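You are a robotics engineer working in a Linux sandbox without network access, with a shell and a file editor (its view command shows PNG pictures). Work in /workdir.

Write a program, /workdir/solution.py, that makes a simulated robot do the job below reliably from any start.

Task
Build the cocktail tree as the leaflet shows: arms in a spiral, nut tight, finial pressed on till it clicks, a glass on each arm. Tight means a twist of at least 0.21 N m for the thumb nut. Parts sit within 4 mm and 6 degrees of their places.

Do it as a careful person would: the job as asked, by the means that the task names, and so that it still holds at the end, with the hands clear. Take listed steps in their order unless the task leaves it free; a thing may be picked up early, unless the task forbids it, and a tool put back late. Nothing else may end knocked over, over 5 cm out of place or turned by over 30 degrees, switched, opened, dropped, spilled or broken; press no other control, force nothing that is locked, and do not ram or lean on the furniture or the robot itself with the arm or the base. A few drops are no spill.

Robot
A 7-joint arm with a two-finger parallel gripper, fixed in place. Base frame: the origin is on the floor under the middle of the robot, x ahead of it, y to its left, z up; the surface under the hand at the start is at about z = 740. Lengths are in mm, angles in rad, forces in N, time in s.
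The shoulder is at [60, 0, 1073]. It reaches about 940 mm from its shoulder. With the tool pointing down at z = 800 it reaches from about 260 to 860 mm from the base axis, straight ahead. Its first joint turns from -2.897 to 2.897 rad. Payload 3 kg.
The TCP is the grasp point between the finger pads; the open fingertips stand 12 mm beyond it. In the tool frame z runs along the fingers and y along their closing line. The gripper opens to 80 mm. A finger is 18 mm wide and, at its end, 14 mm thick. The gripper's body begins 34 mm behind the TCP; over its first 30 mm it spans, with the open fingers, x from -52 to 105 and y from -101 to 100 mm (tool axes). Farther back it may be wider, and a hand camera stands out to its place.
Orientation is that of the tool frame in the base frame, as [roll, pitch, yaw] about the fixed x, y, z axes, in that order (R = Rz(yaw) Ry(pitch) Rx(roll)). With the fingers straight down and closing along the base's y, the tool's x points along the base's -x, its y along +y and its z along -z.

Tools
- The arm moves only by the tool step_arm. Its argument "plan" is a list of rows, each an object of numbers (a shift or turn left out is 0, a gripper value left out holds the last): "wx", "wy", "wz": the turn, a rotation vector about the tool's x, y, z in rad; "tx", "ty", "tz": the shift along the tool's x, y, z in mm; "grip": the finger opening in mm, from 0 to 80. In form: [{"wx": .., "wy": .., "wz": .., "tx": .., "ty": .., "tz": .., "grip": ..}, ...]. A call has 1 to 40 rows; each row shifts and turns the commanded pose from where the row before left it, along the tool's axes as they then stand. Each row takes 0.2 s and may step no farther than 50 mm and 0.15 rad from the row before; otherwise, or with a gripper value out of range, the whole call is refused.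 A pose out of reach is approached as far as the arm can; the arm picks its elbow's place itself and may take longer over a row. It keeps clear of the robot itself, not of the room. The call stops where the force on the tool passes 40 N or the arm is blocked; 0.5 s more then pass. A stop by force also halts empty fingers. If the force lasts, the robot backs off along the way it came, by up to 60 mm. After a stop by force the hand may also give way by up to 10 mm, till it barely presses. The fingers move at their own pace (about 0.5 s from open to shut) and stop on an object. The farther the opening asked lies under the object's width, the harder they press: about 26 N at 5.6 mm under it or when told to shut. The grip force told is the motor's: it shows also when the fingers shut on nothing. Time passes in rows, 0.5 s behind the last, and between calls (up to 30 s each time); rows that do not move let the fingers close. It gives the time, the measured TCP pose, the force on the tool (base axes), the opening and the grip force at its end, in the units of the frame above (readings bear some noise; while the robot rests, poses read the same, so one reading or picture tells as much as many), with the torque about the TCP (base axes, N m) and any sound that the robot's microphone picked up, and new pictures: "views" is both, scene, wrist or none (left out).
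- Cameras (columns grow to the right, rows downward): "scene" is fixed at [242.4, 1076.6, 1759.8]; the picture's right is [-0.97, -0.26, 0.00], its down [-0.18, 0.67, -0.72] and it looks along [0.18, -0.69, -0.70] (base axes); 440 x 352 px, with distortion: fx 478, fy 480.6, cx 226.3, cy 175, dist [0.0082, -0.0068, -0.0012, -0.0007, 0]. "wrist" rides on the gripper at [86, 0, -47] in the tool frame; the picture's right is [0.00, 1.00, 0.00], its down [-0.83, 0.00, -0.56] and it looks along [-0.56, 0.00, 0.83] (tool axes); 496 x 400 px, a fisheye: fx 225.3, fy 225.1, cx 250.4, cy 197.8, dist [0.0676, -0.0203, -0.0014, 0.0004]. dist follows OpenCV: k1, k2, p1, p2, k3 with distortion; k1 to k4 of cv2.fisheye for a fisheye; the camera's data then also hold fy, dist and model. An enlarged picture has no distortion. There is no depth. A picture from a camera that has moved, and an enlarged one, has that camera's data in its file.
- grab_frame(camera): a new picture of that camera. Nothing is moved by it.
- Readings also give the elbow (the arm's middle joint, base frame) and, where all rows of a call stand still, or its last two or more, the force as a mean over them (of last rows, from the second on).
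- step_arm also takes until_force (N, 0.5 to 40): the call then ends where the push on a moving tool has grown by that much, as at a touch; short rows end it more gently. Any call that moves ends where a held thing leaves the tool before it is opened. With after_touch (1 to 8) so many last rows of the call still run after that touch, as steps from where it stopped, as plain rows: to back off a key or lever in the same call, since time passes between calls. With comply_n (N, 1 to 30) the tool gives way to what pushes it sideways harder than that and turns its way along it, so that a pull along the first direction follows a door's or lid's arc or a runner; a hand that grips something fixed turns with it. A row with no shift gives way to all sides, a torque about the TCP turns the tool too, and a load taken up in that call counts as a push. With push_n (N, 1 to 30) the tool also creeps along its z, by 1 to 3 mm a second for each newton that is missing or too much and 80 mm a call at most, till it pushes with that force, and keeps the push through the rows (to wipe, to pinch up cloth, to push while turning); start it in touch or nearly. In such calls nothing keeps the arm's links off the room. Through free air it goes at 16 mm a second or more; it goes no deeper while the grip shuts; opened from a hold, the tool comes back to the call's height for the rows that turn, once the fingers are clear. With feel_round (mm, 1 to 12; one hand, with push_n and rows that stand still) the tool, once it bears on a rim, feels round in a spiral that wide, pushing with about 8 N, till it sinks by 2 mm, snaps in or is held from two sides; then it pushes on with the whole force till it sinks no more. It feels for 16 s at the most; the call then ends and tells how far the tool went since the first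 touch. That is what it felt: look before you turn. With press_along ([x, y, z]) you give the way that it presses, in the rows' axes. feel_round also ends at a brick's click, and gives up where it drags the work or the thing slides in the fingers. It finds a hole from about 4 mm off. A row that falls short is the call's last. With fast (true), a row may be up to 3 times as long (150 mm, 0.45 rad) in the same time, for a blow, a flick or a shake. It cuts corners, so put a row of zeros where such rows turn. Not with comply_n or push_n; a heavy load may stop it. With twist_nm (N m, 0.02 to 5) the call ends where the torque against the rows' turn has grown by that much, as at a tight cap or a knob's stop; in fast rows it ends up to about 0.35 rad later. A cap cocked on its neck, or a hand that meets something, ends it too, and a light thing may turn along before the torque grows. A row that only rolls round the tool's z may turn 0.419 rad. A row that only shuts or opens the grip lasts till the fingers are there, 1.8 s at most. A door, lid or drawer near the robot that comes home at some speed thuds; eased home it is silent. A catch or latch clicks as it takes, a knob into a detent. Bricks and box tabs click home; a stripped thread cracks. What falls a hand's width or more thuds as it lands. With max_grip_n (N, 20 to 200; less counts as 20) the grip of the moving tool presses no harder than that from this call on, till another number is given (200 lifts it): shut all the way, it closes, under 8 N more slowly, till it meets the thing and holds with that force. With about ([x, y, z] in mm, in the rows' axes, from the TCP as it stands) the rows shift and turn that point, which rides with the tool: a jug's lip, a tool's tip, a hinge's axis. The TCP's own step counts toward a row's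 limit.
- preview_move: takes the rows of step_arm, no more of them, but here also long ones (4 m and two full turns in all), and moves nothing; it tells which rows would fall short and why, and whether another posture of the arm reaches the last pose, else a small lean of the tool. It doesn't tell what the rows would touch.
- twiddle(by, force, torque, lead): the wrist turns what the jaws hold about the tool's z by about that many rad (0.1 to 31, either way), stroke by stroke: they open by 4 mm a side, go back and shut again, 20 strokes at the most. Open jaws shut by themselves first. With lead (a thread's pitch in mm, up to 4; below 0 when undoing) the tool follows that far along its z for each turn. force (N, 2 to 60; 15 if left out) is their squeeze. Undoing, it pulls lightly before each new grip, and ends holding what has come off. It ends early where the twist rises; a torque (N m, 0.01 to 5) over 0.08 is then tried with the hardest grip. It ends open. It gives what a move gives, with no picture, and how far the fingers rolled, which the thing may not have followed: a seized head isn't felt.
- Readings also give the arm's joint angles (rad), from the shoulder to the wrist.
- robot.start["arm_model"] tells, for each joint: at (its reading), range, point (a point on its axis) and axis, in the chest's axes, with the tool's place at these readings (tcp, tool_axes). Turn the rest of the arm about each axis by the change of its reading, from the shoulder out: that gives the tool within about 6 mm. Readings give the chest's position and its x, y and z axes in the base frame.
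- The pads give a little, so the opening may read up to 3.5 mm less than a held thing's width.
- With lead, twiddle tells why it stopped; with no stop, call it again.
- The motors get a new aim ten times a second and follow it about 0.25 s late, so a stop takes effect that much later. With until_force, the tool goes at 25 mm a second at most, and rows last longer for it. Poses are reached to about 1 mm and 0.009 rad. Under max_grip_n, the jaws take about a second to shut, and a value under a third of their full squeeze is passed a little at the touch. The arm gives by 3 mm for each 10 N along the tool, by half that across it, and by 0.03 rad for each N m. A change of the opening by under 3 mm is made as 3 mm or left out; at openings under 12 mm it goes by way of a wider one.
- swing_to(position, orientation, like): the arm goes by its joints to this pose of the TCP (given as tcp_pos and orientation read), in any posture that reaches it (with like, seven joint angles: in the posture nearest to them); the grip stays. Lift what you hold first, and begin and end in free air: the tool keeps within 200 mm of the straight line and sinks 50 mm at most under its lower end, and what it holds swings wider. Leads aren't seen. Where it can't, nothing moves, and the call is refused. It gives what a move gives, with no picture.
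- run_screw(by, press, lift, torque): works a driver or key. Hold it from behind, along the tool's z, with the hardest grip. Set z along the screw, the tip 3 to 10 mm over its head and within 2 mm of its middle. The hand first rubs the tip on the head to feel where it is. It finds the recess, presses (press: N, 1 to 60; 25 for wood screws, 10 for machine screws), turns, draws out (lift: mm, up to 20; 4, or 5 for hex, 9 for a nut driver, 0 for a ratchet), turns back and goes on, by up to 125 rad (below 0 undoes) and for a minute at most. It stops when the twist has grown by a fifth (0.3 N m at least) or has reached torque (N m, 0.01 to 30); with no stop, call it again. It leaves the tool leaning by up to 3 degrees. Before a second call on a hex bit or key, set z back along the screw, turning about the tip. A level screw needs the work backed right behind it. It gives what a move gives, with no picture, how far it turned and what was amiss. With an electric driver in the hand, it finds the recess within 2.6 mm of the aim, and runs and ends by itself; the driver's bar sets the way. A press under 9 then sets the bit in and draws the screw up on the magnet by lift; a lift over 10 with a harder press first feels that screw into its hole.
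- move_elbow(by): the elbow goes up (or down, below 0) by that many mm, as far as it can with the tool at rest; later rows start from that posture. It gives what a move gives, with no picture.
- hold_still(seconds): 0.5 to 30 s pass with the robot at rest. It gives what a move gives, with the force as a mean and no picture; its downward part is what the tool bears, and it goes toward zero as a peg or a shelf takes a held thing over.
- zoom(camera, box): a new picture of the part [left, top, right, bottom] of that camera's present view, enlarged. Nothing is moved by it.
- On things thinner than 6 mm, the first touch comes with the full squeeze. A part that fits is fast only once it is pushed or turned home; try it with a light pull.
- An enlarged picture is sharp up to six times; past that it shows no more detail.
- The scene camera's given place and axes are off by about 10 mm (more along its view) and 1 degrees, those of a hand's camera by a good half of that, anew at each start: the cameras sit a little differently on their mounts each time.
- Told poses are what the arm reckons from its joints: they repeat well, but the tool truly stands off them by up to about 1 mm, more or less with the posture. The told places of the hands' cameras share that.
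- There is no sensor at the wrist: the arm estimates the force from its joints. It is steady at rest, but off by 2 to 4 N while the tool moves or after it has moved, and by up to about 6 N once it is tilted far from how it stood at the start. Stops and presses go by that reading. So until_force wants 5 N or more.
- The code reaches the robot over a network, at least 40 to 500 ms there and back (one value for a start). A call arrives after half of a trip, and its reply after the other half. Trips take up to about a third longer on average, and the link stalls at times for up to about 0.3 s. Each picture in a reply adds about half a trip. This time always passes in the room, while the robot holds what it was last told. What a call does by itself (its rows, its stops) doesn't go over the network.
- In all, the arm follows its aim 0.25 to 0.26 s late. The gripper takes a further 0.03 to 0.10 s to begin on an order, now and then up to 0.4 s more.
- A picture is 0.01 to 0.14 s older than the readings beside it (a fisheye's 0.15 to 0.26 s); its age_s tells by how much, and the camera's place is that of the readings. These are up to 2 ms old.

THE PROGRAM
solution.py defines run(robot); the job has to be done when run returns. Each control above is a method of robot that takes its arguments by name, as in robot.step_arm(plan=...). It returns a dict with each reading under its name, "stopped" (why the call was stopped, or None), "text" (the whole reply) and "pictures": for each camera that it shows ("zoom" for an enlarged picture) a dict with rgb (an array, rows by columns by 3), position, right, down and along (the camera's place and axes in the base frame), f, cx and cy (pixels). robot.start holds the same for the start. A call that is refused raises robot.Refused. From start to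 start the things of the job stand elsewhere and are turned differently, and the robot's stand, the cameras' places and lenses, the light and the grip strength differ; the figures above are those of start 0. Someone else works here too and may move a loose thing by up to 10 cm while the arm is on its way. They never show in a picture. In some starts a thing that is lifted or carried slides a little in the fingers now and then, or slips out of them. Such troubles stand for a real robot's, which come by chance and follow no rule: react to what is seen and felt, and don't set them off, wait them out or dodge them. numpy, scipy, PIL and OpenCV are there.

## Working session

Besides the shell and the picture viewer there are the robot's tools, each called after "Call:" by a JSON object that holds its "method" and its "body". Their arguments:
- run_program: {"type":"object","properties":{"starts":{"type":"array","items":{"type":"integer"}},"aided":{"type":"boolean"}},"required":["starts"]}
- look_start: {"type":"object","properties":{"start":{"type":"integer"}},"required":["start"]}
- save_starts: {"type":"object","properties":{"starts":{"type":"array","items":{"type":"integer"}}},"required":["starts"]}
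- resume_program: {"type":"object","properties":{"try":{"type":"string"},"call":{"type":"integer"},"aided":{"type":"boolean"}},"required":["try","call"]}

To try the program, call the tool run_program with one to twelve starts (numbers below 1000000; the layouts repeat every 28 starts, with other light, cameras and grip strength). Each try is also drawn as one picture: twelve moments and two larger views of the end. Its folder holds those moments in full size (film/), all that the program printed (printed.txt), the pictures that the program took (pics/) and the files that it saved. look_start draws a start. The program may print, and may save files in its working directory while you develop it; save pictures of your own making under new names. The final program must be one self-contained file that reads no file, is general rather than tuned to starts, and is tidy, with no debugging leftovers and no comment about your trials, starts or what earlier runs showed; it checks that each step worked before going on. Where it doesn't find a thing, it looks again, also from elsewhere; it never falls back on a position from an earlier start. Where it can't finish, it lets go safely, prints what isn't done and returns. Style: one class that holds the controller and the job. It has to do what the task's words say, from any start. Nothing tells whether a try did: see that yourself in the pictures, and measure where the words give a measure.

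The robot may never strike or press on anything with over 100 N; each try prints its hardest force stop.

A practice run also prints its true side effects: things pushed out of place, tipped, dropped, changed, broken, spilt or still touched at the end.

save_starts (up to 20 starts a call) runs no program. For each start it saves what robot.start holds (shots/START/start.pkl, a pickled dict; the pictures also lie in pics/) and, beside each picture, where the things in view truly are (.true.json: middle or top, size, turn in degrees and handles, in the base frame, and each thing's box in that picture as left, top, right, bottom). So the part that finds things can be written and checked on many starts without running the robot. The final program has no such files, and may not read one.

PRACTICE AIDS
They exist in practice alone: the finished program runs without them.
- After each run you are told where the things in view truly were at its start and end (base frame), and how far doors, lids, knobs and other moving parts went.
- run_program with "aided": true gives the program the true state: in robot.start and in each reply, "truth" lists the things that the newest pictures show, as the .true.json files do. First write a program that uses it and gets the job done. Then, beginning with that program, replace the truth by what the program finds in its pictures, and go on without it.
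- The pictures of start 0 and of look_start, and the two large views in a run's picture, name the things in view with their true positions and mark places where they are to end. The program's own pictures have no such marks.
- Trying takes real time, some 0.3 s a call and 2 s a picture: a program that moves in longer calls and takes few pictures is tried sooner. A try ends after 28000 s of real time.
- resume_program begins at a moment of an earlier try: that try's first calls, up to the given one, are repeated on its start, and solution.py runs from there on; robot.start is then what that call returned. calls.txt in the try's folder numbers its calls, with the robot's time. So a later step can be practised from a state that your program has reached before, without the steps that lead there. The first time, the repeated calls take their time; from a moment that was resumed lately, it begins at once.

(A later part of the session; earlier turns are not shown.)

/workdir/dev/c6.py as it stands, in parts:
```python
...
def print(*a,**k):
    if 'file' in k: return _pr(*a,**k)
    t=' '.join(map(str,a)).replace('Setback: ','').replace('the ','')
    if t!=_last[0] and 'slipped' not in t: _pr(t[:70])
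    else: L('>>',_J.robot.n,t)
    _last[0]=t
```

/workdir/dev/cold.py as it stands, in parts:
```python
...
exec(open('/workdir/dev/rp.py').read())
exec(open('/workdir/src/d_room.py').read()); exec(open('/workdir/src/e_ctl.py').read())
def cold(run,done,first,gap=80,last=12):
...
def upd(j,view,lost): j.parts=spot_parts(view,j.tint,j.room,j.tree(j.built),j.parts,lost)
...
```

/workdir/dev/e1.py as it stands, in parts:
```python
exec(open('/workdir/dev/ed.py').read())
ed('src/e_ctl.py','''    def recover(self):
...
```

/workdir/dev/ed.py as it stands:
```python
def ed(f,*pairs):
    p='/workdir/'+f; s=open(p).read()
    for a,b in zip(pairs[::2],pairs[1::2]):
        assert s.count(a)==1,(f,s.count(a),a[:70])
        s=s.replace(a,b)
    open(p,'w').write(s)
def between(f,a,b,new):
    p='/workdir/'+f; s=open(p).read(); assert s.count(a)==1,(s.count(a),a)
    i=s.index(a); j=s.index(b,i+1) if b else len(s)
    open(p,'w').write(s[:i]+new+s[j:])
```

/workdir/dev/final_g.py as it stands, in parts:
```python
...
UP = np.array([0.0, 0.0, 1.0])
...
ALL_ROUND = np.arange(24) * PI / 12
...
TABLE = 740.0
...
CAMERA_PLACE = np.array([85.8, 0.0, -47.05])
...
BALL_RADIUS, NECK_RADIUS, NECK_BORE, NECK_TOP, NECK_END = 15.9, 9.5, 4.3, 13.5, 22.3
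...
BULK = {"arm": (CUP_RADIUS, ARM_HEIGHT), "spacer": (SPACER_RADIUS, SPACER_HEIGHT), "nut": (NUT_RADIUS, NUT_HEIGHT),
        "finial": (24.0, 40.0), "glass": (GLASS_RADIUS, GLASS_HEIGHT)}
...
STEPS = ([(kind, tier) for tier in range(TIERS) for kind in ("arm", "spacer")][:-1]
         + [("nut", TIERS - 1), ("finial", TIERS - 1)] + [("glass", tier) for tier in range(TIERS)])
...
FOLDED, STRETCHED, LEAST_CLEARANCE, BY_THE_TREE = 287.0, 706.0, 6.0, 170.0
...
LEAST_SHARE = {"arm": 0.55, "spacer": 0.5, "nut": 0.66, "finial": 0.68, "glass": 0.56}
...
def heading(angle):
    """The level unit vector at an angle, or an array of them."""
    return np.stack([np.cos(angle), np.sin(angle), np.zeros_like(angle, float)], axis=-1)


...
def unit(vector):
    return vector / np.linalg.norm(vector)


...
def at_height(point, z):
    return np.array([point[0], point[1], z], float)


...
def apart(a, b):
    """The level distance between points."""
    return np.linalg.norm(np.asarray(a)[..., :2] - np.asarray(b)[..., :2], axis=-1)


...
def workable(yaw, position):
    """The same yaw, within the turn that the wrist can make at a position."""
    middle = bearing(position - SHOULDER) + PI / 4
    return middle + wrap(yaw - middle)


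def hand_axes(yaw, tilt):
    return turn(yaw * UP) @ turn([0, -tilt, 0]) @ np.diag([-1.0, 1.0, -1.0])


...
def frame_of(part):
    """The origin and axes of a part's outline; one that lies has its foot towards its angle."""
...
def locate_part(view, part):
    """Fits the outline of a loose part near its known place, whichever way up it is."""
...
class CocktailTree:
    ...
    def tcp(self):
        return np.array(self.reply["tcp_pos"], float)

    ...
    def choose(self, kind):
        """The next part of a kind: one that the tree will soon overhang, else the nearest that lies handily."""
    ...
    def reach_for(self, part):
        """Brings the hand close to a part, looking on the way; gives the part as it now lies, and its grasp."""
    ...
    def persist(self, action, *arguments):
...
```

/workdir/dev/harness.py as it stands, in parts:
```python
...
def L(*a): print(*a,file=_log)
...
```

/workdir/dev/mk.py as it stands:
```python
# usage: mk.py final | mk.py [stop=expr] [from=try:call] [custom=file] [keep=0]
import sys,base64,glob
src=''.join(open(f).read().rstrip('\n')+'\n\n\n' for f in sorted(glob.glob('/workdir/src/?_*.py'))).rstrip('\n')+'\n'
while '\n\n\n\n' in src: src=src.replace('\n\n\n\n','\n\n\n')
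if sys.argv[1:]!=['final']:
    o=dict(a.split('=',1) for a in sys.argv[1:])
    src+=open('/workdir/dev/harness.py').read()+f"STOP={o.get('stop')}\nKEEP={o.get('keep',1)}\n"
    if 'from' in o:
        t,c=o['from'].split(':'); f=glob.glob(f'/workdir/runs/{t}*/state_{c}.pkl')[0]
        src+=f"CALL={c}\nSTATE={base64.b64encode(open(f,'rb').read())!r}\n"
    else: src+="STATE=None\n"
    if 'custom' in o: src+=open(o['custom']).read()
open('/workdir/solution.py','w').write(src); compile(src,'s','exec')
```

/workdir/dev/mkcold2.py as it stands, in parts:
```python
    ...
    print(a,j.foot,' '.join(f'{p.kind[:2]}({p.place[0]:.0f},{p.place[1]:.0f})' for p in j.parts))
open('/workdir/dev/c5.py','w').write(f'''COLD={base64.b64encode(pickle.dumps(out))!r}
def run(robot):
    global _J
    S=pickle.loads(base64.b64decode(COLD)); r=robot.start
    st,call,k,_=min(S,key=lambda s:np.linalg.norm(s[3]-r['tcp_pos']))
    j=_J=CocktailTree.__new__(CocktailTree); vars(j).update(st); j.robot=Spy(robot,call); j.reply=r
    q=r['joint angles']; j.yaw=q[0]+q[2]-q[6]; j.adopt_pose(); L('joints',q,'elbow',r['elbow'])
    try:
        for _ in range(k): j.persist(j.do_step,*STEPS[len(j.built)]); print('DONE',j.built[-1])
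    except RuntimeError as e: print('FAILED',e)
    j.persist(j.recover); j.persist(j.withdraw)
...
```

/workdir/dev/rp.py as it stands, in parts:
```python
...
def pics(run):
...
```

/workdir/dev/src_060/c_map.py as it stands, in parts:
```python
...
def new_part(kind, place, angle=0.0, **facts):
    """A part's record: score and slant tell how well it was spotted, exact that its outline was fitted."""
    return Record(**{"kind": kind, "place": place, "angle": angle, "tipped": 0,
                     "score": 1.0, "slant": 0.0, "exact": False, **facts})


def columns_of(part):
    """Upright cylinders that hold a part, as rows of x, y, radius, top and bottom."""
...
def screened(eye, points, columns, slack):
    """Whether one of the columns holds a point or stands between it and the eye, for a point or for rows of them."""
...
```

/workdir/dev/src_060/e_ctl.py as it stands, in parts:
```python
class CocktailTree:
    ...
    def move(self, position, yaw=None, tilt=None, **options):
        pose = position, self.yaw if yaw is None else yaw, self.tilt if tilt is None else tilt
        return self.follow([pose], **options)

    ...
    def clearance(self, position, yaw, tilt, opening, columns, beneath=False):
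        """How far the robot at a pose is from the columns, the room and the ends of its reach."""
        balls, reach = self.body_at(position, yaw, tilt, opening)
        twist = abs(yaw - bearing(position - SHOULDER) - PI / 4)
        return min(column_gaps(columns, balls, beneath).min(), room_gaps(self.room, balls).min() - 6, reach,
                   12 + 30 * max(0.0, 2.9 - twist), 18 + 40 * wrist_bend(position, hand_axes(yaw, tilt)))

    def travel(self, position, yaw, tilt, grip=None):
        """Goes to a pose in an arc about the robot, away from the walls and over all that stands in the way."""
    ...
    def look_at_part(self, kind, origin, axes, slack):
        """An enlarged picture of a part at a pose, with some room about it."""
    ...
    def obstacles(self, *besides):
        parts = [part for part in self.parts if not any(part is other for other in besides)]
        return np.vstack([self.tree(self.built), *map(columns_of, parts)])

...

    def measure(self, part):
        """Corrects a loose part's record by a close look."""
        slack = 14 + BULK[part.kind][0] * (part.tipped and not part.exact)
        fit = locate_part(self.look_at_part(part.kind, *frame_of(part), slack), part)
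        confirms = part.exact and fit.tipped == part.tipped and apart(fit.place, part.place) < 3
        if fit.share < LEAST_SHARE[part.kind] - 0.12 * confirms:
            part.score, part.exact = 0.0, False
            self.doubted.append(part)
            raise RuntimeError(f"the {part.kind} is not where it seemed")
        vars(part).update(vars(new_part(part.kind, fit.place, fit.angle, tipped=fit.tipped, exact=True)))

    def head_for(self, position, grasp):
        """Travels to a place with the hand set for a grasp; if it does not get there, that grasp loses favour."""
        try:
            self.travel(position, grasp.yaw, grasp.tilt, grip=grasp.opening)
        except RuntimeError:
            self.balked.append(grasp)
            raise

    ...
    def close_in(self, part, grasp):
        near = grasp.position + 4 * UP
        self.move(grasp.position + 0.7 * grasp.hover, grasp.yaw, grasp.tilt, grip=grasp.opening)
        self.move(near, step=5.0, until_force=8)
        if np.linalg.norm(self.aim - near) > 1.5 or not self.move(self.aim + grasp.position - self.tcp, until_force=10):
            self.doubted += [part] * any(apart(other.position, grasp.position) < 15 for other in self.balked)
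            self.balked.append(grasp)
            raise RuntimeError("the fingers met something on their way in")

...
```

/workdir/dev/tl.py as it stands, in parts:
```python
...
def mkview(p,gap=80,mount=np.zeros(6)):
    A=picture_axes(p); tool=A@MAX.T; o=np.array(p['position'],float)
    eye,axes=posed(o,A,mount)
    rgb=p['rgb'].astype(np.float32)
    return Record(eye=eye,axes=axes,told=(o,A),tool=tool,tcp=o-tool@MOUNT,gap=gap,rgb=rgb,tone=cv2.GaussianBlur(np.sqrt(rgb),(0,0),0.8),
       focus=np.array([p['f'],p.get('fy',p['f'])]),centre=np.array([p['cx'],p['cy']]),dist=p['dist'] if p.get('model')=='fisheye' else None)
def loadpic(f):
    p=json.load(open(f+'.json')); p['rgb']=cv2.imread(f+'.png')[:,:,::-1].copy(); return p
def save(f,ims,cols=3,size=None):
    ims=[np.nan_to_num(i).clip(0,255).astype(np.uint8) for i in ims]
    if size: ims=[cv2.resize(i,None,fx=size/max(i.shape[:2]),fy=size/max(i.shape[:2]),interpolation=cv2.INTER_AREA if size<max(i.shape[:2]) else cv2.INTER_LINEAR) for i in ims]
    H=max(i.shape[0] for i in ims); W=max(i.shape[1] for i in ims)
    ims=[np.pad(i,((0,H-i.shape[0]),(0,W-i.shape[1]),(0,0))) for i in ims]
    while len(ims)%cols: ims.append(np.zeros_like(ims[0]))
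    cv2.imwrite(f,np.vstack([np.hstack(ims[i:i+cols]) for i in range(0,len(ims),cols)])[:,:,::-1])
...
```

View /workdir/v/m.png

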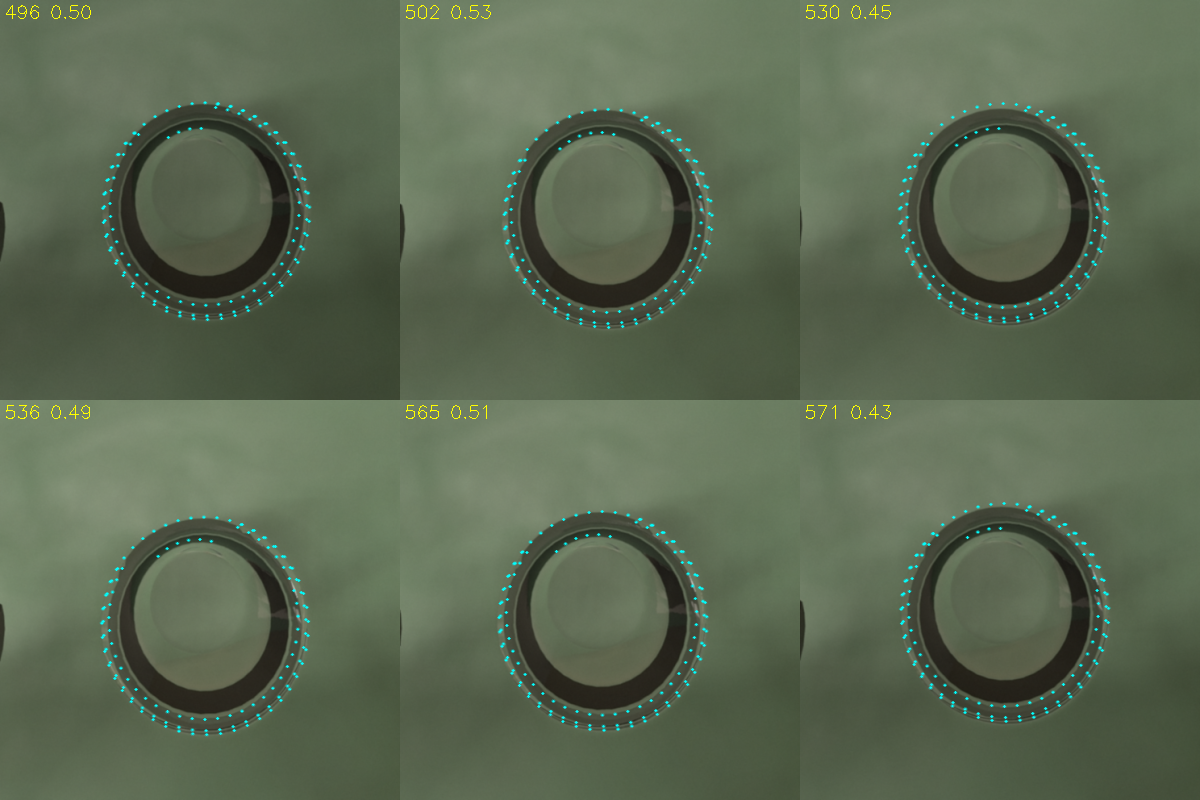

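```bash
cd /workdir && python3 - <<'EOF'
exec(open('/workdir/dev/rp.py').read())
from PIL import Image, ImageDraw
run='062_start2877'; P=pics(run); C={int(l.split()[0]):l.split() for l in open(f'runs/{run}/calls.txt')}
print([ (n,c[1]) for n,c in C.items() if c[-1]=='twiddle'], {len(c) for c in C.values()})
t0=max(n for n,c in C.items() if c[-1]=='twiddle')
Z=[(n,f) for n,f in sorted(P.items()) if n>t0+15 and f.endswith('zoom')][:24]
W=Image.new('RGB',(6*220,4*220))
for i,(n,f) in enumerate(Z):
    im=Image.open(f+'.png').convert('RGB').resize((220,220),Image.LANCZOS)
    ImageDraw.Draw(im).text((4,4),f'{n} t{C[n][1]}',fill=(255,255,0)); W.paste(im,(i%6*220,i//6*220))
W.save('v/m.png')
EOF
```

```text
[(369, '654.0'), (370, '714.1'), (371, '757.1')] {4}
```

View /workdir/v/m.png

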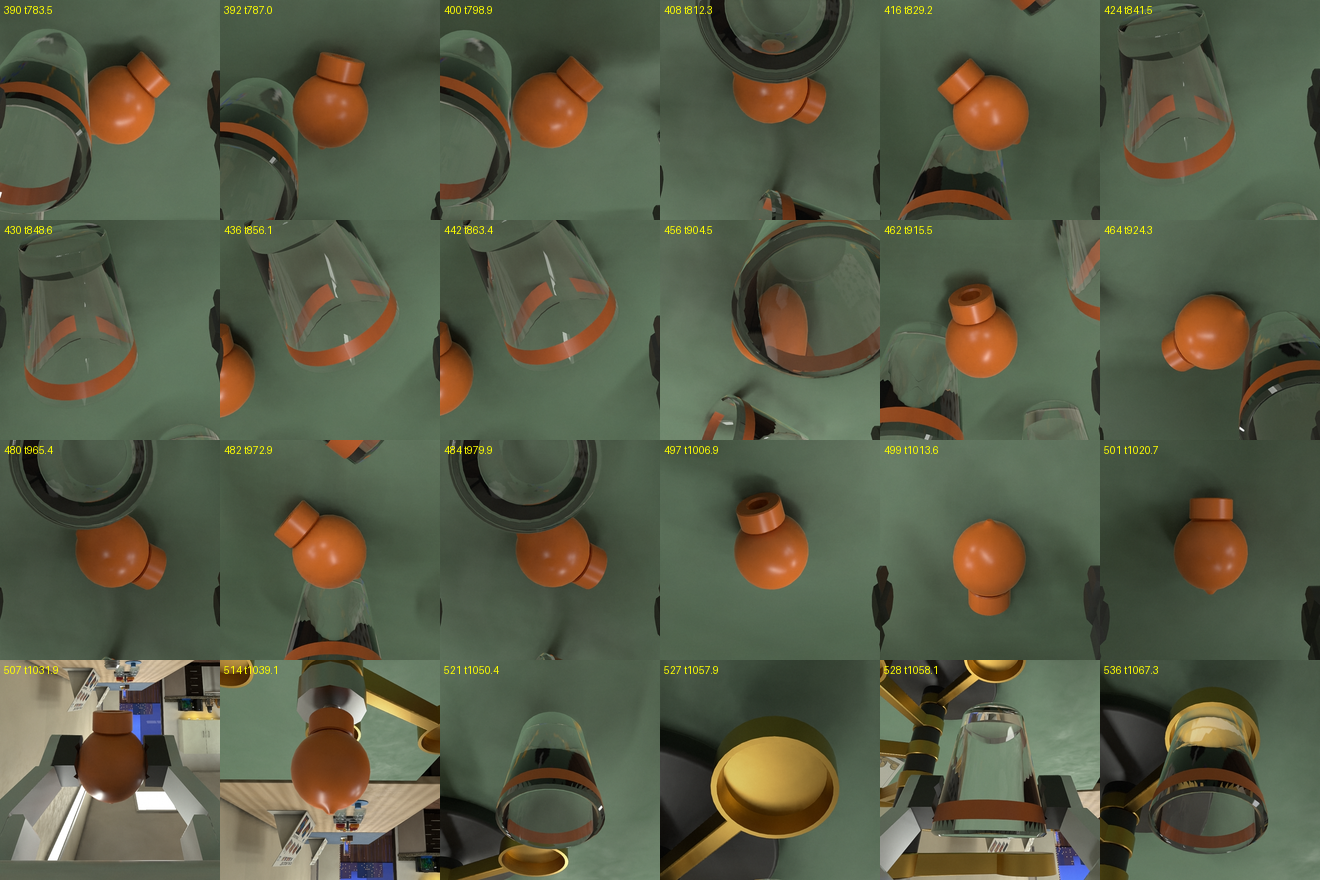

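```bash
cd /workdir && sed -n '/^def spot_bands/,/^def spot_strays/p;/^def overlap/,/^def chart_room/p' src/c_map.py && cat > dev/t27.py <<'EOF'
exec(open('/workdir/dev/cold.py').read())
run='062_start2877'; j,P,W=cold(run,12,-165)
for n,f in W:
    if 250<n<425:
        v=mkview(loadpic(f),60,j.mount); upd(j,v,None)
        if n>295: print(n,v.tcp.round(),' '.join(f'{p.kind[:2]}({p.place[0]:.0f},{p.place[1]:.0f}){p.score:.2f}' for p in j.parts if p.kind in('glass','finial')))
EOF
python3 dev/t27.py | cut -c1-200
```

```text
def spot_bands(plan):
    """Places, with a score, of orange patches on the open table that are as large as a glass's band."""
    labels, count = ndimage.label(ndimage.binary_closing(orange_cells(plan), iterations=2))
    found = []
    for label in range(1, count + 1):
        points = plan.points[labels == label]
        place = at_height(points.mean(0), TABLE)
        if len(points) * plan.cell ** 2 > 120 and 16 < apart(points, place).max() < 36:
            found.append((place, 0.5 * layer_at(plan, plan.green, place + ring(48, 0)[:, :3]).mean() ** 0.5))
    return found


def spot_strays(plan, eye, room, columns):
def overlap(a, b):
    a, b = columns_of(a), columns_of(b)
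    return bool(np.any(apart(a[:, None], b) < 0.85 * (a[:, None, 2] + b[:, 2])))


def spot_parts(view, tint, room, tree, known, lost):
    """The known loose parts, brought up to date by a wide picture.

    tree holds the tree's columns. Whatever else lies about is taken for a part of the kind that is lost.
    """
    low = plan_view(view, tint, TABLE + 8)
    high = plan_view(view, tint, TABLE + GLASS_HEIGHT - 4)
    grey = (low.red > 0.1) & (low.red < 0.55) & (low.blue > 0.06) & (low.light > -0.6)
    middle = plan_view(view, tint, TABLE + GLASS_RADIUS + 8)
    orange, by_table = orange_cells(low), ndimage.binary_dilation(low.green, iterations=10)
    marked = (high.light < -0.17) | (high.red > 0.15)
    candidates = {
        "arm": spot_arms(low),
        "finial": spot_rings(low, [(orange, 0, 8), (orange, 8, 13), (orange, 0, 13), (by_table & ~orange, 30, 37)], 40),
        "glass": spot_rings(high, [(marked, 19, 22.5), (~marked, 0, 12), (high.green, 30, 38)], 40),
        "nut": spot_rings(low, [(grey, 6, 12), (low.green, 23, 29)], 26),
        "spacer": spot_rings(low, [(low.light < -0.4, 3, 10), (low.green & (low.light > -0.5), 22, 28)], 20),
        "tipped glass": spot_bands(middle) if lost == "glass" else []}
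    fresh, columns = [], tree
    for name, found in candidates.items():
        for place, score, *angle in found:
            part = new_part(name.split()[-1], place, *angle, tipped=int("tipped" in name),
                            score=score, slant=apart(place, view.eye))
            top = GLASS_RADIUS + 8 if part.tipped else BULK[part.kind][1] - 5
            if score > LEAST_SCORE and not screened(view.eye, place + top * UP, columns, 6.0):
                fresh.append(part)
                columns = np.vstack([columns, columns_of(part)])
    if lost in ("spacer", "nut", "finial"):
        columns = np.vstack([columns, *[columns_of(old) for old in known if old.kind != lost]])
        fresh += [new_part(lost, place, tipped=int(lost != "finial"), score=score, slant=apart(place, view.eye))
                  for place, score in spot_strays(low, view.eye, room, columns) if score > LEAST_SCORE]

    parts = list(fresh)
    for old in known:
        plan, radii = (high, [17, 21, 25]) if old.kind == "glass" else (low, [5, 8, 11])
        rims = old.place + heading(ALL_ROUND)[:, None] * np.array(radii)[:, None]
        gone = layer_at(plan, plan.green & (plan.light > -0.17), rims).mean() > 0.9
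        if old.tipped and old.kind == "glass":
            gone = layer_at(middle, middle.seen & ~orange_cells(middle), rims).all()
        twin = next((new for new in fresh if new.kind == old.kind and overlap(new, old)), None)
        if twin is None:
            parts += [] if gone else [old]
        elif (apart(columns_of(twin)[-1], columns_of(old)[-1]) < (45 if twin.tipped or old.tipped else 10)
              and old.score - old.slant / 800 > twin.score - twin.slant / 800):
            vars(twin).update(vars(old))
    kept = []
    for part in sorted(parts, key=lambda p: p.slant / 800 - p.score - PRECEDENCE[p.kind]):
        if not any(overlap(part, other) for other in kept):
            kept.append(part)
    return kept


def chart_room(views, tint, foot):
312 [706. 526. 916.] fi(459,-144)1.00 gl(338,-182)0.75 gl(588,-134)0.91 gl(520,-224)0.84 gl(428,68)0.83
325 [522. 462. 915.] fi(459,-144)1.00 gl(338,-182)0.75 gl(588,-134)0.91 gl(520,-224)0.84 gl(428,68)0.83
351 [ 303. -259.  915.] gl(338,-182)0.75 gl(588,-134)0.91 gl(520,-224)0.84 gl(428,68)0.83 fi(465,-129)0.51
388 [453. -82. 915.] gl(338,-182)0.75 fi(458,-151)1.00 gl(588,-134)0.91 gl(520,-224)0.84 gl(428,68)0.83
396 [ 459. -150.  920.] fi(456,-148)0.99 gl(337,-180)0.85 gl(517,-222)0.90 gl(588,-134)0.91 gl(428,68)0.83
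398 [ 458. -148.  915.] fi(456,-148)0.99 gl(337,-180)0.85 gl(517,-222)0.90 gl(588,-134)0.91 gl(428,68)0.83
404 [ 458. -148.  920.] fi(456,-148)0.99 gl(337,-180)0.85 gl(517,-222)0.90 gl(588,-134)0.91 gl(428,68)0.83
406 [ 458. -148.  914.] gl(337,-180)0.85 gl(517,-222)0.90 gl(588,-134)0.91 gl(428,68)0.83 gl(435,-176)0.39 fi(463,-139)0.41
412 [ 458. -145.  919.] gl(337,-180)0.85 gl(517,-222)0.90 gl(588,-134)0.91 gl(428,68)0.83 gl(435,-177)0.54 fi(456,-140)0.70
414 [488. -26. 913.] gl(337,-180)0.85 gl(517,-222)0.90 gl(427,68)0.75 gl(588,-134)0.91 gl(435,-177)0.54 fi(456,-140)0.70
420 [ 457. -148.  920.] gl(517,-221)0.93 gl(337,-180)0.85 gl(585,-133)0.84 gl(427,68)0.75 fi(455,-146)0.89
422 [484. -36. 915.] gl(517,-221)0.93 gl(337,-180)0.85 gl(585,-133)0.84 gl(427,68)0.75 fi(455,-146)0.89
```

```bash
cd /workdir && cp -r src dev/src_062 && sed -n '/^def new_part/,/^def overlap/p' src/c_map.py && cat > dev/t28.py <<'EOF'
import sys
exec(open('/workdir/dev/cold.py').read())
from multiprocessing import Pool
def ov2(a,b):
    ra,rb=(np.minimum(columns_of(p)[:,2],BALL_RADIUS if p.kind=='finial' and a.kind!=b.kind else np.inf) for p in (a,b))
    return bool(np.any(apart(columns_of(a)[:,None],columns_of(b))<0.85*(ra[:,None]+rb)))
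ov1=overlap
def one(run):
    global overlap
    j,P,W=cold(run,0,0); W=[w for w in W if w[0]>12][:7]; V=[mkview(loadpic(f),70,j.mount) for n,f in W]; R=[]
    for overlap in (ov1,ov2):
        j.parts=[]; S=[]
        for v in V: upd(j,v,None); S.append({f'{p.kind[:2]}({p.place[0]:.0f},{p.place[1]:.0f})' for p in j.parts if p.kind in('glass','finial','nut','spacer')})
        R.append(S)
    return run,[(i,sorted(a-b),sorted(b-a),sum(x[:2]=='gl' for x in b),sum(x[:2]=='fi' for x in b)) for i,(a,b) in enumerate(zip(*R)) if a!=b and i>=3]
if __name__=='__main__':
    runs=[os.path.basename(d) for d in sorted(glob.glob('/workdir/runs/06[02]_start*')+glob.glob('/workdir/runs/055_start285[6-9]'))]
    with Pool(2) as p:
        for run,d in p.map(one,runs,1):
            if d: print(run,d)
    print(len(runs),'runs')
EOF
time OMP_NUM_THREADS=1 timeout 550 python3 dev/t28.py | cut -c1-330
```

```text
def new_part(kind, place, angle=0.0, **facts):
    """A part's record: score and slant tell how well it was spotted, exact that its outline was fitted."""
    return Record(**{"kind": kind, "place": place, "angle": angle, "tipped": 0,
                     "score": 1.0, "slant": 0.0, "exact": False, **facts})


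def columns_of(part):
    """Upright cylinders that hold a part, as rows of x, y, radius, top and bottom."""
    radius, height = BULK[part.kind]
    steps, bottom = [(0, radius)], part.place[2]
    if part.kind == "arm":
        steps = [(0, HUB_RADIUS), (20, 6), (30, 6), (40, 6), (50, 6), (60, 6), (ARM_SPAN, CUP_RADIUS)]
    elif part.tipped:
        steps, height = [(0, radius + 3), (part.exact * height / 2, radius)], 2 * radius
    return np.array([[*(part.place + along * heading(part.angle))[:2], width, bottom + height, bottom]
                     for along, width in steps])


def screened(eye, points, columns, slack):
    """Whether one of the columns holds a point or stands between it and the eye, for a point or for rows of them."""
    points = points[..., None, :]
    sight, aside = eye - points, columns[:, :2] - points[..., :2]
    enter, leave = ((z - points[..., 2]) / sight[..., 2] for z in (columns[:, 4] - slack, columns[:, 3] + slack))
    nearest = np.sum(aside * sight[..., :2], axis=-1) / (np.sum(sight[..., :2] ** 2, axis=-1) + 1e-6)
    enter, leave = enter.clip(0, None), leave.clip(None, 1)
    miss = apart(np.clip(nearest, enter, leave)[..., None] * sight, aside)
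    return np.any((miss < columns[:, 2] + slack) & (enter < leave), axis=-1)


def overlap(a, b):
28 runs
real	2m18.455s
user	4m23.027s
sys	0m6.479s
```

```bash
cd /workdir && cat > dev/t29.py <<'EOF'
exec(open('/workdir/dev/t28.py').read().split('def one')[0])
run='062_start2877'; j,P,W=cold(run,12,-165); F=np.array([457,-148,740.])
_sr=spot_rings; RAW=[]
def spot_rings(plan,rings,spacing):
    r=_sr(plan,rings,spacing)
    if rings[0][1]==19: RAW[:]=[f'({p[0]:.0f},{p[1]:.0f}){s:.2f}' for p,s in r if apart(p,F)<70 and s>.15]
    return r
S={ov1:[],ov2:[]}
for n,f in W:
    v=mkview(loadpic(f),60,j.mount)
    if n<425 and apart(v.eye,F)<330:
        out=[]
        for overlap in (ov1,ov2):
            j.parts=S[overlap]; upd(j,v,None); S[overlap]=j.parts
            out.append(' '.join(f'{p.kind[:2]}({p.place[0]:.0f},{p.place[1]:.0f}){p.score:.2f}' for p in j.parts if p.kind in('glass','finial') and apart(p.place,F)<70))
        print(n,'raw',*RAW,'| old',out[0],'| new',out[1])
EOF
python3 dev/t29.py | cut -c1-170
```

```text
3 raw (439,-177)0.79 | old fi(480,-121)1.00 gl(439,-177)0.79 | new fi(480,-121)1.00 gl(439,-177)0.79
19 raw | old fi(480,-121)1.00 gl(439,-177)0.79 | new fi(480,-121)1.00 gl(439,-177)0.79
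23 raw (437,-177)0.67 | old fi(477,-117)1.00 gl(437,-177)0.67 | new fi(477,-117)1.00 gl(437,-177)0.67
49 raw (438,-175)0.71 | old fi(477,-117)1.00 gl(437,-177)0.67 | new fi(477,-117)1.00 gl(437,-177)0.67
89 raw | old fi(477,-117)1.00 gl(437,-177)0.67 | new fi(477,-117)1.00 gl(437,-177)0.67
153 raw (437,-175)0.82 | old fi(477,-117)1.00 gl(437,-175)0.82 | new fi(477,-117)1.00 gl(437,-175)0.82
209 raw (439,-174)0.88 | old fi(477,-117)1.00 gl(439,-174)0.88 | new fi(477,-117)1.00 gl(439,-174)0.88
279 raw | old fi(477,-117)1.00 gl(439,-174)0.88 | new fi(477,-117)1.00 gl(439,-174)0.88
291 raw (438,-176)0.86 | old fi(454,-150)1.00 | new fi(454,-150)1.00
295 raw (438,-176)0.55 | old fi(459,-144)1.00 | new fi(459,-144)1.00 gl(438,-176)0.55
351 raw | old fi(465,-129)0.51 | new gl(438,-176)0.55 fi(465,-129)0.51
388 raw (437,-177)0.88 | old fi(458,-151)1.00 | new fi(458,-151)1.00
396 raw (433,-176)0.55 | old fi(456,-148)0.99 | new fi(456,-148)0.99 gl(433,-176)0.55
398 raw (436,-177)0.51 | old fi(456,-148)0.99 | new fi(456,-148)0.99 gl(433,-176)0.55
404 raw (433,-175)0.46 | old fi(456,-148)0.99 | new fi(456,-148)0.99 gl(433,-176)0.55
406 raw (435,-176)0.39 | old gl(435,-176)0.39 fi(463,-139)0.41 | new gl(433,-176)0.55 fi(463,-139)0.41
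412 raw (435,-177)0.54 | old gl(435,-177)0.54 fi(456,-140)0.70 | new gl(435,-177)0.54 fi(456,-140)0.70
414 raw | old gl(435,-177)0.54 fi(456,-140)0.70 | new gl(435,-177)0.54 fi(456,-140)0.70
420 raw (433,-175)0.75 | old fi(455,-146)0.89 | new fi(455,-146)0.89 gl(433,-175)0.75
422 raw | old fi(455,-146)0.89 | new fi(455,-146)0.89 gl(433,-175)0.75
```

```bash
cd /workdir && python3 - <<'EOF'
exec(open('dev/ed.py').read())
ed('src/c_map.py','''def overlap(a, b):
    a, b = columns_of(a), columns_of(b)
    return bool(np.any(apart(a[:, None], b) < 0.85 * (a[:, None, 2] + b[:, 2])))
''','''def overlap(a, b):
    """Whether two parts claim the same spot; the finial can lie close in under a glass's flare."""
    share = 0.6 if {a.kind, b.kind} == {"finial", "glass"} else 0.85
    a, b = columns_of(a), columns_of(b)
    return bool(np.any(apart(a[:, None], b) < share * (a[:, None, 2] + b[:, 2])))
''')
ed('src/e_ctl.py','self.move(grasp.position + 0.7 * grasp.hover, grasp.yaw','self.move(grasp.position + grasp.hover, grasp.yaw')
between('src/e_ctl.py','    def measure(self, part):','    def head_for(','''    def step_aside(self, part):
        """Takes the hand to where its camera sees a part slantwise, and from another side than now."""
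        def sight(position, axes):
            return position + axes @ CAMERA_PLACE - part.place

        def merit(pose):
            new = sight(pose[0], hand_axes(*pose[1:]))
            change = np.linalg.norm(unit(new) - unit(sight(self.aim, self.axes)))
            return (3 * min(self.clearance(*pose, self.gap, columns), 15) + 40 * min(change, 0.55)
                    - 25 * screened(part.place + new, part.place + 8 * UP, columns, 6.0) - abs(pose[1] - self.yaw))

        columns = self.obstacles(part)
        pose = max(((at_height(part.place - back * heading(yaw), TABLE + 115), yaw, tilt)
                    for yaw in workable(ALL_ROUND, part.place) for back, tilt in ((40, 0.0), (50, 0.3), (90, 0.4))),
                   key=merit)
        if self.clearance(*pose, self.gap, columns) > LEAST_CLEARANCE:
            self.travel(*pose)

    def measure(self, part):
        """Corrects a loose part's record by a close look, and by one from elsewhere if the first is unclear."""
        slack = 14 + BULK[part.kind][0] * (part.tipped and not part.exact)
        for again in (False, True):
            if again:
                self.step_aside(part)
            fit = locate_part(self.look_at_part(part.kind, *frame_of(part), slack), part)
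            confirms = part.exact and fit.tipped == part.tipped and apart(fit.place, part.place) < 3
            if fit.share >= LEAST_SHARE[part.kind] - 0.12 * confirms:
                vars(part).update(vars(new_part(part.kind, fit.place, fit.angle, tipped=fit.tipped, exact=True)))
                return
        part.score, part.exact = 0.0, False
        self.doubted.append(part)
        raise RuntimeError(f"the {part.kind} is not where it seemed")

''')
EOF
cat > dev/t28.py <<'EOF'
exec(open('/workdir/dev/cold.py').read())
from multiprocessing import Pool
ov2=overlap
def ov1(a,b):
    a,b=columns_of(a),columns_of(b); return bool(np.any(apart(a[:,None],b)<0.85*(a[:,None,2]+b[:,2])))
def one(run):
    global overlap
    j,P,W=cold(run,0,0); t=min([int(l.split()[0]) for l in open(f'/workdir/runs/{run}/calls.txt') if 'twiddle' in l]+[330])
    S={ov1:[],ov2:[]}; D=[]; k=0
    for n,f in W:
        if not 12<n<t+25: continue
        v=mkview(loadpic(f),70,j.mount); R=[]
        if n>22 and all(apart(p.place,v.eye)>260 for p in S[ov1] if p.kind in('glass','finial')): continue
        k+=1
        for overlap in (ov1,ov2):
            j.parts=S[overlap]; upd(j,v,None); S[overlap]=j.parts
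            R.append({f'{p.kind[:2]}({p.place[0]:.0f},{p.place[1]:.0f}){p.score:.1f}' for p in j.parts if p.kind in('glass','finial')})
        if R[0]!=R[1]: D.append((n,sorted(R[0]-R[1]),sorted(R[1]-R[0])))
    return run,k,D
if __name__=='__main__':
    runs=[os.path.basename(d) for d in sorted(glob.glob('/workdir/runs/06[02]_start*'))]; K=0
    with Pool(2) as p:
        for run,k,d in p.map(one,runs,1):
            K+=k
            if d: print(run,len(d),d[:3])
    print(len(runs),'runs',K,'pictures')
EOF
time OMP_NUM_THREADS=1 timeout 560 python3 dev/t28.py | cut -c1-250
```

```text
062_start2877 3 [(291, [], ['gl(438,-176)0.9']), (295, [], ['gl(438,-176)0.9']), (351, [], ['gl(438,-176)0.9'])]
24 runs 346 pictures
real	2m43.695s
user	5m4.834s
sys	0m6.759s
```

```bash
cd /workdir && python3 dev/mk.py final && python3 dev/lint.py | tail -3 && awk 'length>120' solution.py | wc -l && cp solution.py dev/final_h.py && grep -E '^(49[0-6]) ' runs/062_start2873/calls.txt | tr '\n' ';' && python3 dev/mkcold2.py 062_start2873:494:18:-120:1 062_start2877:388:12:-165:1 && python3 dev/mk.py keep=0 custom=dev/c5.py
```

```text
unused local fit_spacer {'_seat'}
undefined self set()
1891 lines
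0
490 984.2 s step_arm;491 985.1 s step_arm;492 985.2 s zoom;493 994.9 s step_arm;494 995.0 s grab_frame;495 997.5 s step_arm;496 997.5 s zoom;062_start2873:494:18:-120:1 [476.3  341.23 740.  ] gl(912,166) gl(658,-53) gl(556,62) gl(425,176) gl(730,88) gl(159,640)
062_start2877:388:12:-165:1 [544.34 151.94 740.  ] fi(458,-151) gl(437,-177) gl(338,-183) gl(430,70) gl(589,-136) gl(519,-223)
```

Call:
{"method": "resume_program", "body": {"try": "062_start2873", "call": 494}}

```text
start 2873: the program ran to its end; ended at 1303 s after 114 calls; force stops 0; side effects: none; picture: runs/063_start2873/film.png
truly, at the start (base frame, mm): tree arm middle [163.0, 692.0, 746.0], turned -165.0 degrees; banded shooter glass middle [731.0, 86.0, 768.0], turned 117.0 degrees; tree spacer middle [507.0, 206.0, 747.0], turned -138.0 degrees; tree arm middle [296.0, 341.0, 746.0], turned 14.0 degrees; banded shooter glass middle [425.0, 178.0, 768.0], turned -4.0 degrees; tree spacer middle [589.0, 22.0, 747.0], turned 8.0 degrees; tree arm middle [196.0, 521.0, 746.0], turned -15.0 degrees; banded shooter glass middle [659.0, -53.0, 768.0], turned -71.0 degrees; tree spacer middle [706.0, 200.0, 747.0], turned 125.0 degrees; tree arm middle [473.0, 776.0, 746.0], turned -175.0 degrees; banded shooter glass middle [521.0, 147.0, 768.0], turned -80.0 degrees; tree spacer middle [492.0, 59.0, 747.0], turned 87.0 degrees; tree arm middle [400.0, 629.0, 746.0], turned 15.0 degrees; banded shooter glass middle [637.0, 160.0, 768.0], turned 10.0 degrees; tree spacer middle [775.0, 170.0, 747.0], turned 152.0 degrees; tree arm middle [397.0, 495.0, 746.0], turned 164.0 degrees
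truly, at the end (base frame, mm): tree arm middle [426.0, 343.0, 906.0], turned 179.0 degrees; banded shooter glass middle [521.0, 419.0, 879.0], turned 177.0 degrees; tree spacer middle [477.0, 342.0, 893.0], turned -159.0 degrees; tree arm middle [452.0, 298.0, 776.0], turned -120.0 degrees; banded shooter glass middle [521.0, 263.0, 827.0], turned 12.0 degrees; tree spacer middle [477.0, 342.0, 841.0], turned -134.0 degrees; tree arm middle [527.0, 342.0, 828.0], turned -1.0 degrees; banded shooter glass middle [434.0, 421.0, 905.0], turned 78.0 degrees; tree spacer middle [477.0, 342.0, 789.0], turned -127.0 degrees; tree arm middle [452.0, 386.0, 880.0], turned 119.0 degrees; banded shooter glass middle [567.0, 341.0, 853.0], turned 86.0 degrees; tree spacer middle [477.0, 342.0, 815.0], turned 10.0 degrees; tree arm middle [502.0, 386.0, 854.0], turned 60.0 degrees; banded shooter glass middle [432.0, 265.0, 801.0], turned -2.0 degrees; tree spacer middle [476.0, 342.0, 867.0], turned -15.0 degrees; tree arm middle [502.0, 298.0, 802.0], turned -60.0 degrees
496 Setback: the glass is no longer there.
500 Setback: the glass is no longer there.
504 Setback: the glass is no longer there.
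508 Setback: the glass is no longer there.
520 Setback: the glass slipped out of the fingers.
529 Setback: the hand has no room to take the glass.
531 Setback: the hand has no room to take the glass.
553 Setback: no glass is in sight.
555 Setback: the hand has no room to take the glass.
557 Setback: the hand has no room to take the glass.
579 Setback: no glass is in sight.
581 Setback: the hand has no room to take the glass.
583 Setback: the hand has no room to take the glass.
605 Setback: no glass is in sight.
605 FAILED no glass is in sight
```

Call:
{"method": "resume_program", "body": {"try": "062_start2877", "call": 388}}

```text
start 2877: the program ran to its end; ended at 940 s after 94 calls; force stops 0; side effects: none; picture: runs/064_start2877/film.png
truly, at the start (base frame, mm): tree arm middle [533.0, 557.0, 746.0], turned -7.0 degrees; banded shooter glass middle [337.0, -181.0, 768.0], turned 46.0 degrees; tree spacer middle [293.0, -107.0, 747.0], turned 43.0 degrees; tree arm middle [505.0, 493.0, 746.0], turned -13.0 degrees; banded shooter glass middle [519.0, -223.0, 768.0], turned -159.0 degrees; tree spacer middle [296.0, 41.0, 747.0], turned -126.0 degrees; tree arm middle [642.0, 283.0, 746.0], turned -8.0 degrees; banded shooter glass middle [428.0, 69.0, 768.0], turned 97.0 degrees; tree spacer middle [688.0, -158.0, 747.0], turned 170.0 degrees; tree arm middle [732.0, 569.0, 746.0], turned 57.0 degrees; banded shooter glass middle [444.0, -27.0, 768.0], turned 54.0 degrees; tree spacer middle [404.0, -81.0, 747.0], turned 65.0 degrees; tree arm middle [416.0, 269.0, 746.0], turned 170.0 degrees; banded shooter glass middle [588.0, -135.0, 768.0], turned -173.0 degrees; tree spacer middle [384.0, 7.0, 747.0], turned 101.0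 degrees; tree arm middle [753.0, 399.0, 746.0], turned -146.0 degrees
truly, at the end (base frame, mm): tree arm middle [558.0, 201.0, 880.0], turned 74.0 degrees; banded shooter glass middle [337.0, -181.0, 768.0], turned 46.0 degrees; tree spacer middle [543.0, 152.0, 841.0], turned 1.0 degrees; tree arm middle [593.0, 165.0, 854.0], turned 14.0 degrees; banded shooter glass middle [519.0, -223.0, 768.0], turned -159.0 degrees; tree spacer middle [544.0, 153.0, 789.0], turned -129.0 degrees; tree arm middle [530.0, 103.0, 802.0], turned -106.0 degrees; banded shooter glass middle [428.0, 69.0, 768.0], turned 97.0 degrees; tree spacer middle [544.0, 152.0, 815.0], turned 157.0 degrees; tree arm middle [508.0, 188.0, 905.0], turned 134.0 degrees; banded shooter glass middle [486.0, -72.0, 760.0], turned 36.0 degrees; tree spacer middle [544.0, 152.0, 893.0], turned 6.0 degrees; tree arm middle [495.0, 139.0, 776.0], turned -165.0 degrees; banded shooter glass middle [588.0, -135.0, 768.0], turned -173.0 degrees; tree spacer middle [543.0, 153.0, 867.0], turned -93.0 degrees; tree arm middle [579.0, 116.0, 828.0], turned -46.0 degrees
396 Setback: the fingers met something on their way in.
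404 Setback: the fingers met something on their way in.
439 Setback: the fingers met something on their way in.
447 Setback: the fingers met something on their way in.
479 DONE ('finial', 5)
```

```bash
cd /workdir && cp dev/final_h.py solution.py && for s in 2873 2877; do d=$(ls -d runs/*_start$s | tail -1); echo $d; grep -E '^(==|>>)|step_aside|fit .* glass locate_on_end|put_down.*g[3-9]|stopped' $d/log.txt | cut -c1-130 | tail -22; done
```

```text
runs/063_start2873
== 494 do_step ('glass', 5) 36:43
>> 496 Setback: the glass is no longer there.
>> 500 Setback: the glass is no longer there.
>> 504 Setback: the glass is no longer there.
>> 508 Setback: the glass is no longer there.
   fit 514 glass locate_on_end share 0.57 at [913.45 163.63 739.73] d[ 1.13 -2.83 -0.27] w[ 0. -0. -0.]
519 t1040 travel<put_down<shift p[835.8, 172.8, 863.5] F[1.4, 0.0, 0.9] Mz-0.01 g0.0 e-14 q[-0.1 -0.9 -2.2] stopped in row 4: the 
>> 520 Setback: the glass slipped out of the fingers.
>> 529 Setback: the hand has no room to take the glass.
>> 531 Setback: the hand has no room to take the glass.
>> 553 Setback: no glass is in sight.
>> 555 Setback: the hand has no room to take the glass.
>> 557 Setback: the hand has no room to take the glass.
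>> 579 Setback: no glass is in sight.
>> 581 Setback: the hand has no room to take the glass.
>> 583 Setback: the hand has no room to take the glass.
>> 605 Setback: no glass is in sight.
>> 605 FAILED no glass is in sight
== 605 recover () 41:41
== 607 withdraw () 41:44
runs/064_start2877
>> 404 Setback: the fingers met something on their way in.
   fit 410 glass locate_on_end share 0.80 at [ 438.74 -177.12  741.24] d[ 1.14 -2.75  1.24] w[ 0. -0.  0.]
415 t835 travel<put_down<shift p[667.5, -277.6, 828.5] F[0.0, 0.9, 0.8] Mz0.31 g46.0 e189 q[-0.9  0.7  0.8]  
416 t837 raise_elbow<travel<put_down p[667.9, -278.3, 828.7] F[-0.3, 2.3, 0.0] Mz0.38 g46.0 e79 q[-0.4 -0.2  1.4]  ['out of reach,
417 t839 lower_to<put_down<shift p[668.4, -278.1, 786.2] F[-0.1, 1.4, 1.9] Mz0.2 g46.0 e82 q[-0.4 -0.2  1.4]  
418 t840 set_grip<release<put_down p[668.1, -278.1, 785.0] F[-0.6, 1.1, -0.4] Mz0.17 g67.9 e83 q[-0.4 -0.2  1.4]  
419 t841 rise<put_down<shift p[667.8, -277.7, 855.2] F[-1.1, 0.6, 0.7] Mz0.32 g67.9 e72 q[-0.4 -0.2  1.4]  
430 t861 set_grip<release<put_down p[433.7, -86.6, 755.4] F[-0.5, -0.6, 1.5] Mz0.05 g60.5 e10 q[-0.1 -0.  -0.2]  
431 t862 rise<put_down<shift p[433.7, -86.8, 825.8] F[-0.4, 0.6, 1.0] Mz0.1 g60.5 e4 q[-0.1 -0.  -0.2]  
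439 t875 close_in<grab<take p[434.5, -86.2, 777.7] F[0.7, -0.1, 2.0] Mz-0.08 g54.6 e12 q[-0.1  0.1 -0. ] stopped in row 11: the fo
>> 439 Setback: the fingers met something on their way in.
447 t885 close_in<grab<take p[435.5, -85.5, 777.2] F[0.9, 0.5, 4.3] Mz0.17 g54.6 e13 q[-0.1  0.1 -0. ] stopped in row 12: the forc
>> 447 Setback: the fingers met something on their way in.
458 t903 travel<put_down<shift p[426.4, -110.8, 799.5] F[-0.6, 0.2, 1.7] Mz0.22 g30.4 e11 q[-0.1  0.1 -0.1]  
459 t906 lower_to<put_down<shift p[427.9, -110.3, 755.8] F[-0.5, -0.3, 0.9] Mz0.12 g30.4 e11 q[-0.   0.2 -0.1] stopped in row 9: t
460 t907 set_grip<release<put_down p[427.8, -110.3, 755.8] F[-0.4, -0.4, 1.2] Mz0.11 g60.5 e12 q[-0.   0.2 -0.1]  
461 t908 rise<put_down<shift p[427.4, -110.8, 825.8] F[-0.3, -0.5, 0.0] Mz-0.04 g60.5 e7 q[-0.2  0.1 -0. ]  
475 t932 lower_to<sink<fit_finial p[543.9, 151.6, 955.4] F[-1.3, -1.5, 1.8] Mz0.01 g30.4 e-15 q[ 0.1  1.3 -2.2] stopped in row 3: 
476 t933 lower_to<sink<fit_finial p[543.6, 151.0, 953.5] F[-1.4, -3.6, 1.2] Mz0.0 g30.4 e-14 q[ 0.1  1.3 -2.2] stopped in row 3: t
>> 479 DONE ('finial', 5)
== 479 recover () 02:57
== 481 withdraw () 02:58
```

```bash
cd /workdir && sed -n '1,400p' runs/064_start2877/log.txt | grep -E '^(39[0-6]|40[0-4]) ' | cut -c1-150; grep -E '^(51[5-9]|52[0-9]) |fit 52' runs/063_start2873/log.txt | cut -c1-210
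python3 dev/mkcold2.py 062_start2873:494:18:-120:1 055_start2853:21:0:-120:2 && python3 - <<'EOF'
s=open('/workdir/dev/c5.py').read()
a=s.index("        for _ in range(k): j.persist"); b=s.index("    except RuntimeError as e: print('FAILED'")
s=s[:a]+"""        global locate_part
        real=locate_part
        def forced(view,part):
            fit=real(view,part); again=sys._getframe(1).f_locals['again']
            L(f'LOOK {part.kind} again={again} share {fit.share:.2f} at {fit.place[:2]} tipped {fit.tipped}')
            if not again and not part.exact: fit.share=0.0
            return fit
        locate_part=forced
        if k==1: j.parts=[p for p in j.parts if p.place[0]>880]
        for _ in range(k): j.persist(j.do_step,*STEPS[len(j.built)]); print('DONE',j.built[-1])
        for kind in ('nut','finial','glass')*(k>1): j.persist(lambda: j.reach_for(j.choose(kind))); print('REACHED',kind)
"""+s[b:]
open('/workdir/dev/c5.py','w').write(s)
import os; print(os.system('python3 dev/mk.py keep=0 custom=dev/c5.py'))
EOF
```

```text
391 t785 travel<head_for<reach_for p[444.4, -100.1, 821.2] F[-0.6, 0.8, -0.2] Mz0.36 g53.8 e-5 q[-0.  -0.6  1.6]  
393 t792 travel<head_for<reach_for p[459.0, -147.8, 821.4] F[-0.5, 1.5, 0.6] Mz0.21 g60.1 e3 q[ 0.2 -0.8 -0.5]  
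395 t794 close_in<grab<shift p[458.9, -147.8, 821.5] F[-0.7, 1.4, 0.6] Mz0.23 g60.1 e3 q[ 0.2 -0.8 -0.5]  
396 t797 close_in<grab<shift p[460.2, -147.1, 773.4] F[-1.2, 3.5, 4.0] Mz0.29 g60.1 e0 q[ 0.2 -0.9 -0.4] stopped in row 13: the force on the tool chan
401 t805 travel<head_for<reach_for p[457.2, -146.3, 820.9] F[-0.5, 1.4, -0.6] Mz0.45 g60.1 e6 q[ 0.2 -0.8 -0.5]  
403 t807 close_in<grab<shift p[457.1, -146.4, 821.1] F[-0.6, 1.3, -0.6] Mz0.48 g60.1 e6 q[ 0.2 -0.8 -0.5]  
404 t810 close_in<grab<shift p[457.2, -146.6, 774.7] F[-1.1, 2.1, 3.1] Mz0.37 g60.1 e4 q[ 0.2 -0.9 -0.4] stopped in row 12: the force on the tool chan
515 t1032 close_in<grab<shift p[913.8, 164.4, 851.6] F[-0.4, 1.6, -0.3] Mz-0.26 g67.9 e-62 q[ 0.4 -0.8 -2.7]  
516 t1036 close_in<grab<shift p[913.1, 164.0, 789.8] F[0.6, 0.8, 2.5] Mz-0.1 g67.9 e-54 q[ 0.3 -0.8 -2.7]  
517 t1036 close_in<grab<shift p[913.4, 163.9, 786.6] F[0.8, 1.0, 2.7] Mz-0.13 g67.9 e-53 q[ 0.3 -0.8 -2.7]  
518 t1038 set_grip<pinch<grab p[913.3, 164.1, 786.4] F[0.8, 1.2, 2.4] Mz-0.1 g45.8 e-53 q[ 0.3 -0.8 -2.7]  
519 t1040 travel<put_down<shift p[835.8, 172.8, 863.5] F[1.4, 0.0, 0.9] Mz-0.01 g0.0 e-14 q[-0.1 -0.9 -2.2] stopped in row 4: the held thing left the tool; the commanded pose is now the measured one 
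520 t1040 set_grip<check_hold<travel p[835.9, 172.7, 863.8] F[2.1, -0.3, 0.9] Mz-0.1 g0.0 e-15 q[-0.1 -0.9 -2.2]  
521 t1042 rise<recover<_p p[836.5, 172.4, 918.3] F[1.2, 0.4, 0.8] Mz-0.04 g0.0 e-35 q[ 0.1 -0.9 -2.3]  
522 t1047 travel<look_out<search p[377.2, 434.1, 1049.8] F[1.0, 0.4, 1.4] Mz-0.06 g80.1 e4 q[ 0.2 -0.3 -0.9]  
524 t1054 travel<look_out<search p[507.3, 208.1, 1050.3] F[-0.3, 1.6, 0.1] Mz-0.09 g80.1 e-8 q[-0.1  0.3  1.2]  
526 t1062 travel<look_out<search p[298.4, 637.1, 1050.1] F[0.2, 1.3, 0.2] Mz-0.07 g80.1 e-14 q[ 0.3 -0.4 -0.7]  
528 t1069 travel<look_out<search p[728.7, 24.6, 1050.6] F[0.8, 1.7, 0.7] Mz-0.08 g80.1 e11 q[-0.3  0.4  0.9]  
062_start2873:494:18:-120:1 [476.3  341.23 740.  ] gl(912,166) gl(658,-53) gl(556,62) gl(425,176) gl(730,88) gl(159,640)
055_start2853:21:0:-120:2 [426.26 342.2  740.  ] ar(239,542) ar(247,386) ar(364,519) ar(362,690) ar(97,649) ar(278,824) gl(636,32) gl(473,124) gl(386,156) gl(708,98) gl(734,-74) sp(317,207) sp(537,173) fi(307,113) sp(599,-121) sp(491,-87) gl(510,6) sp(639,171) nu(365,77)
0
```

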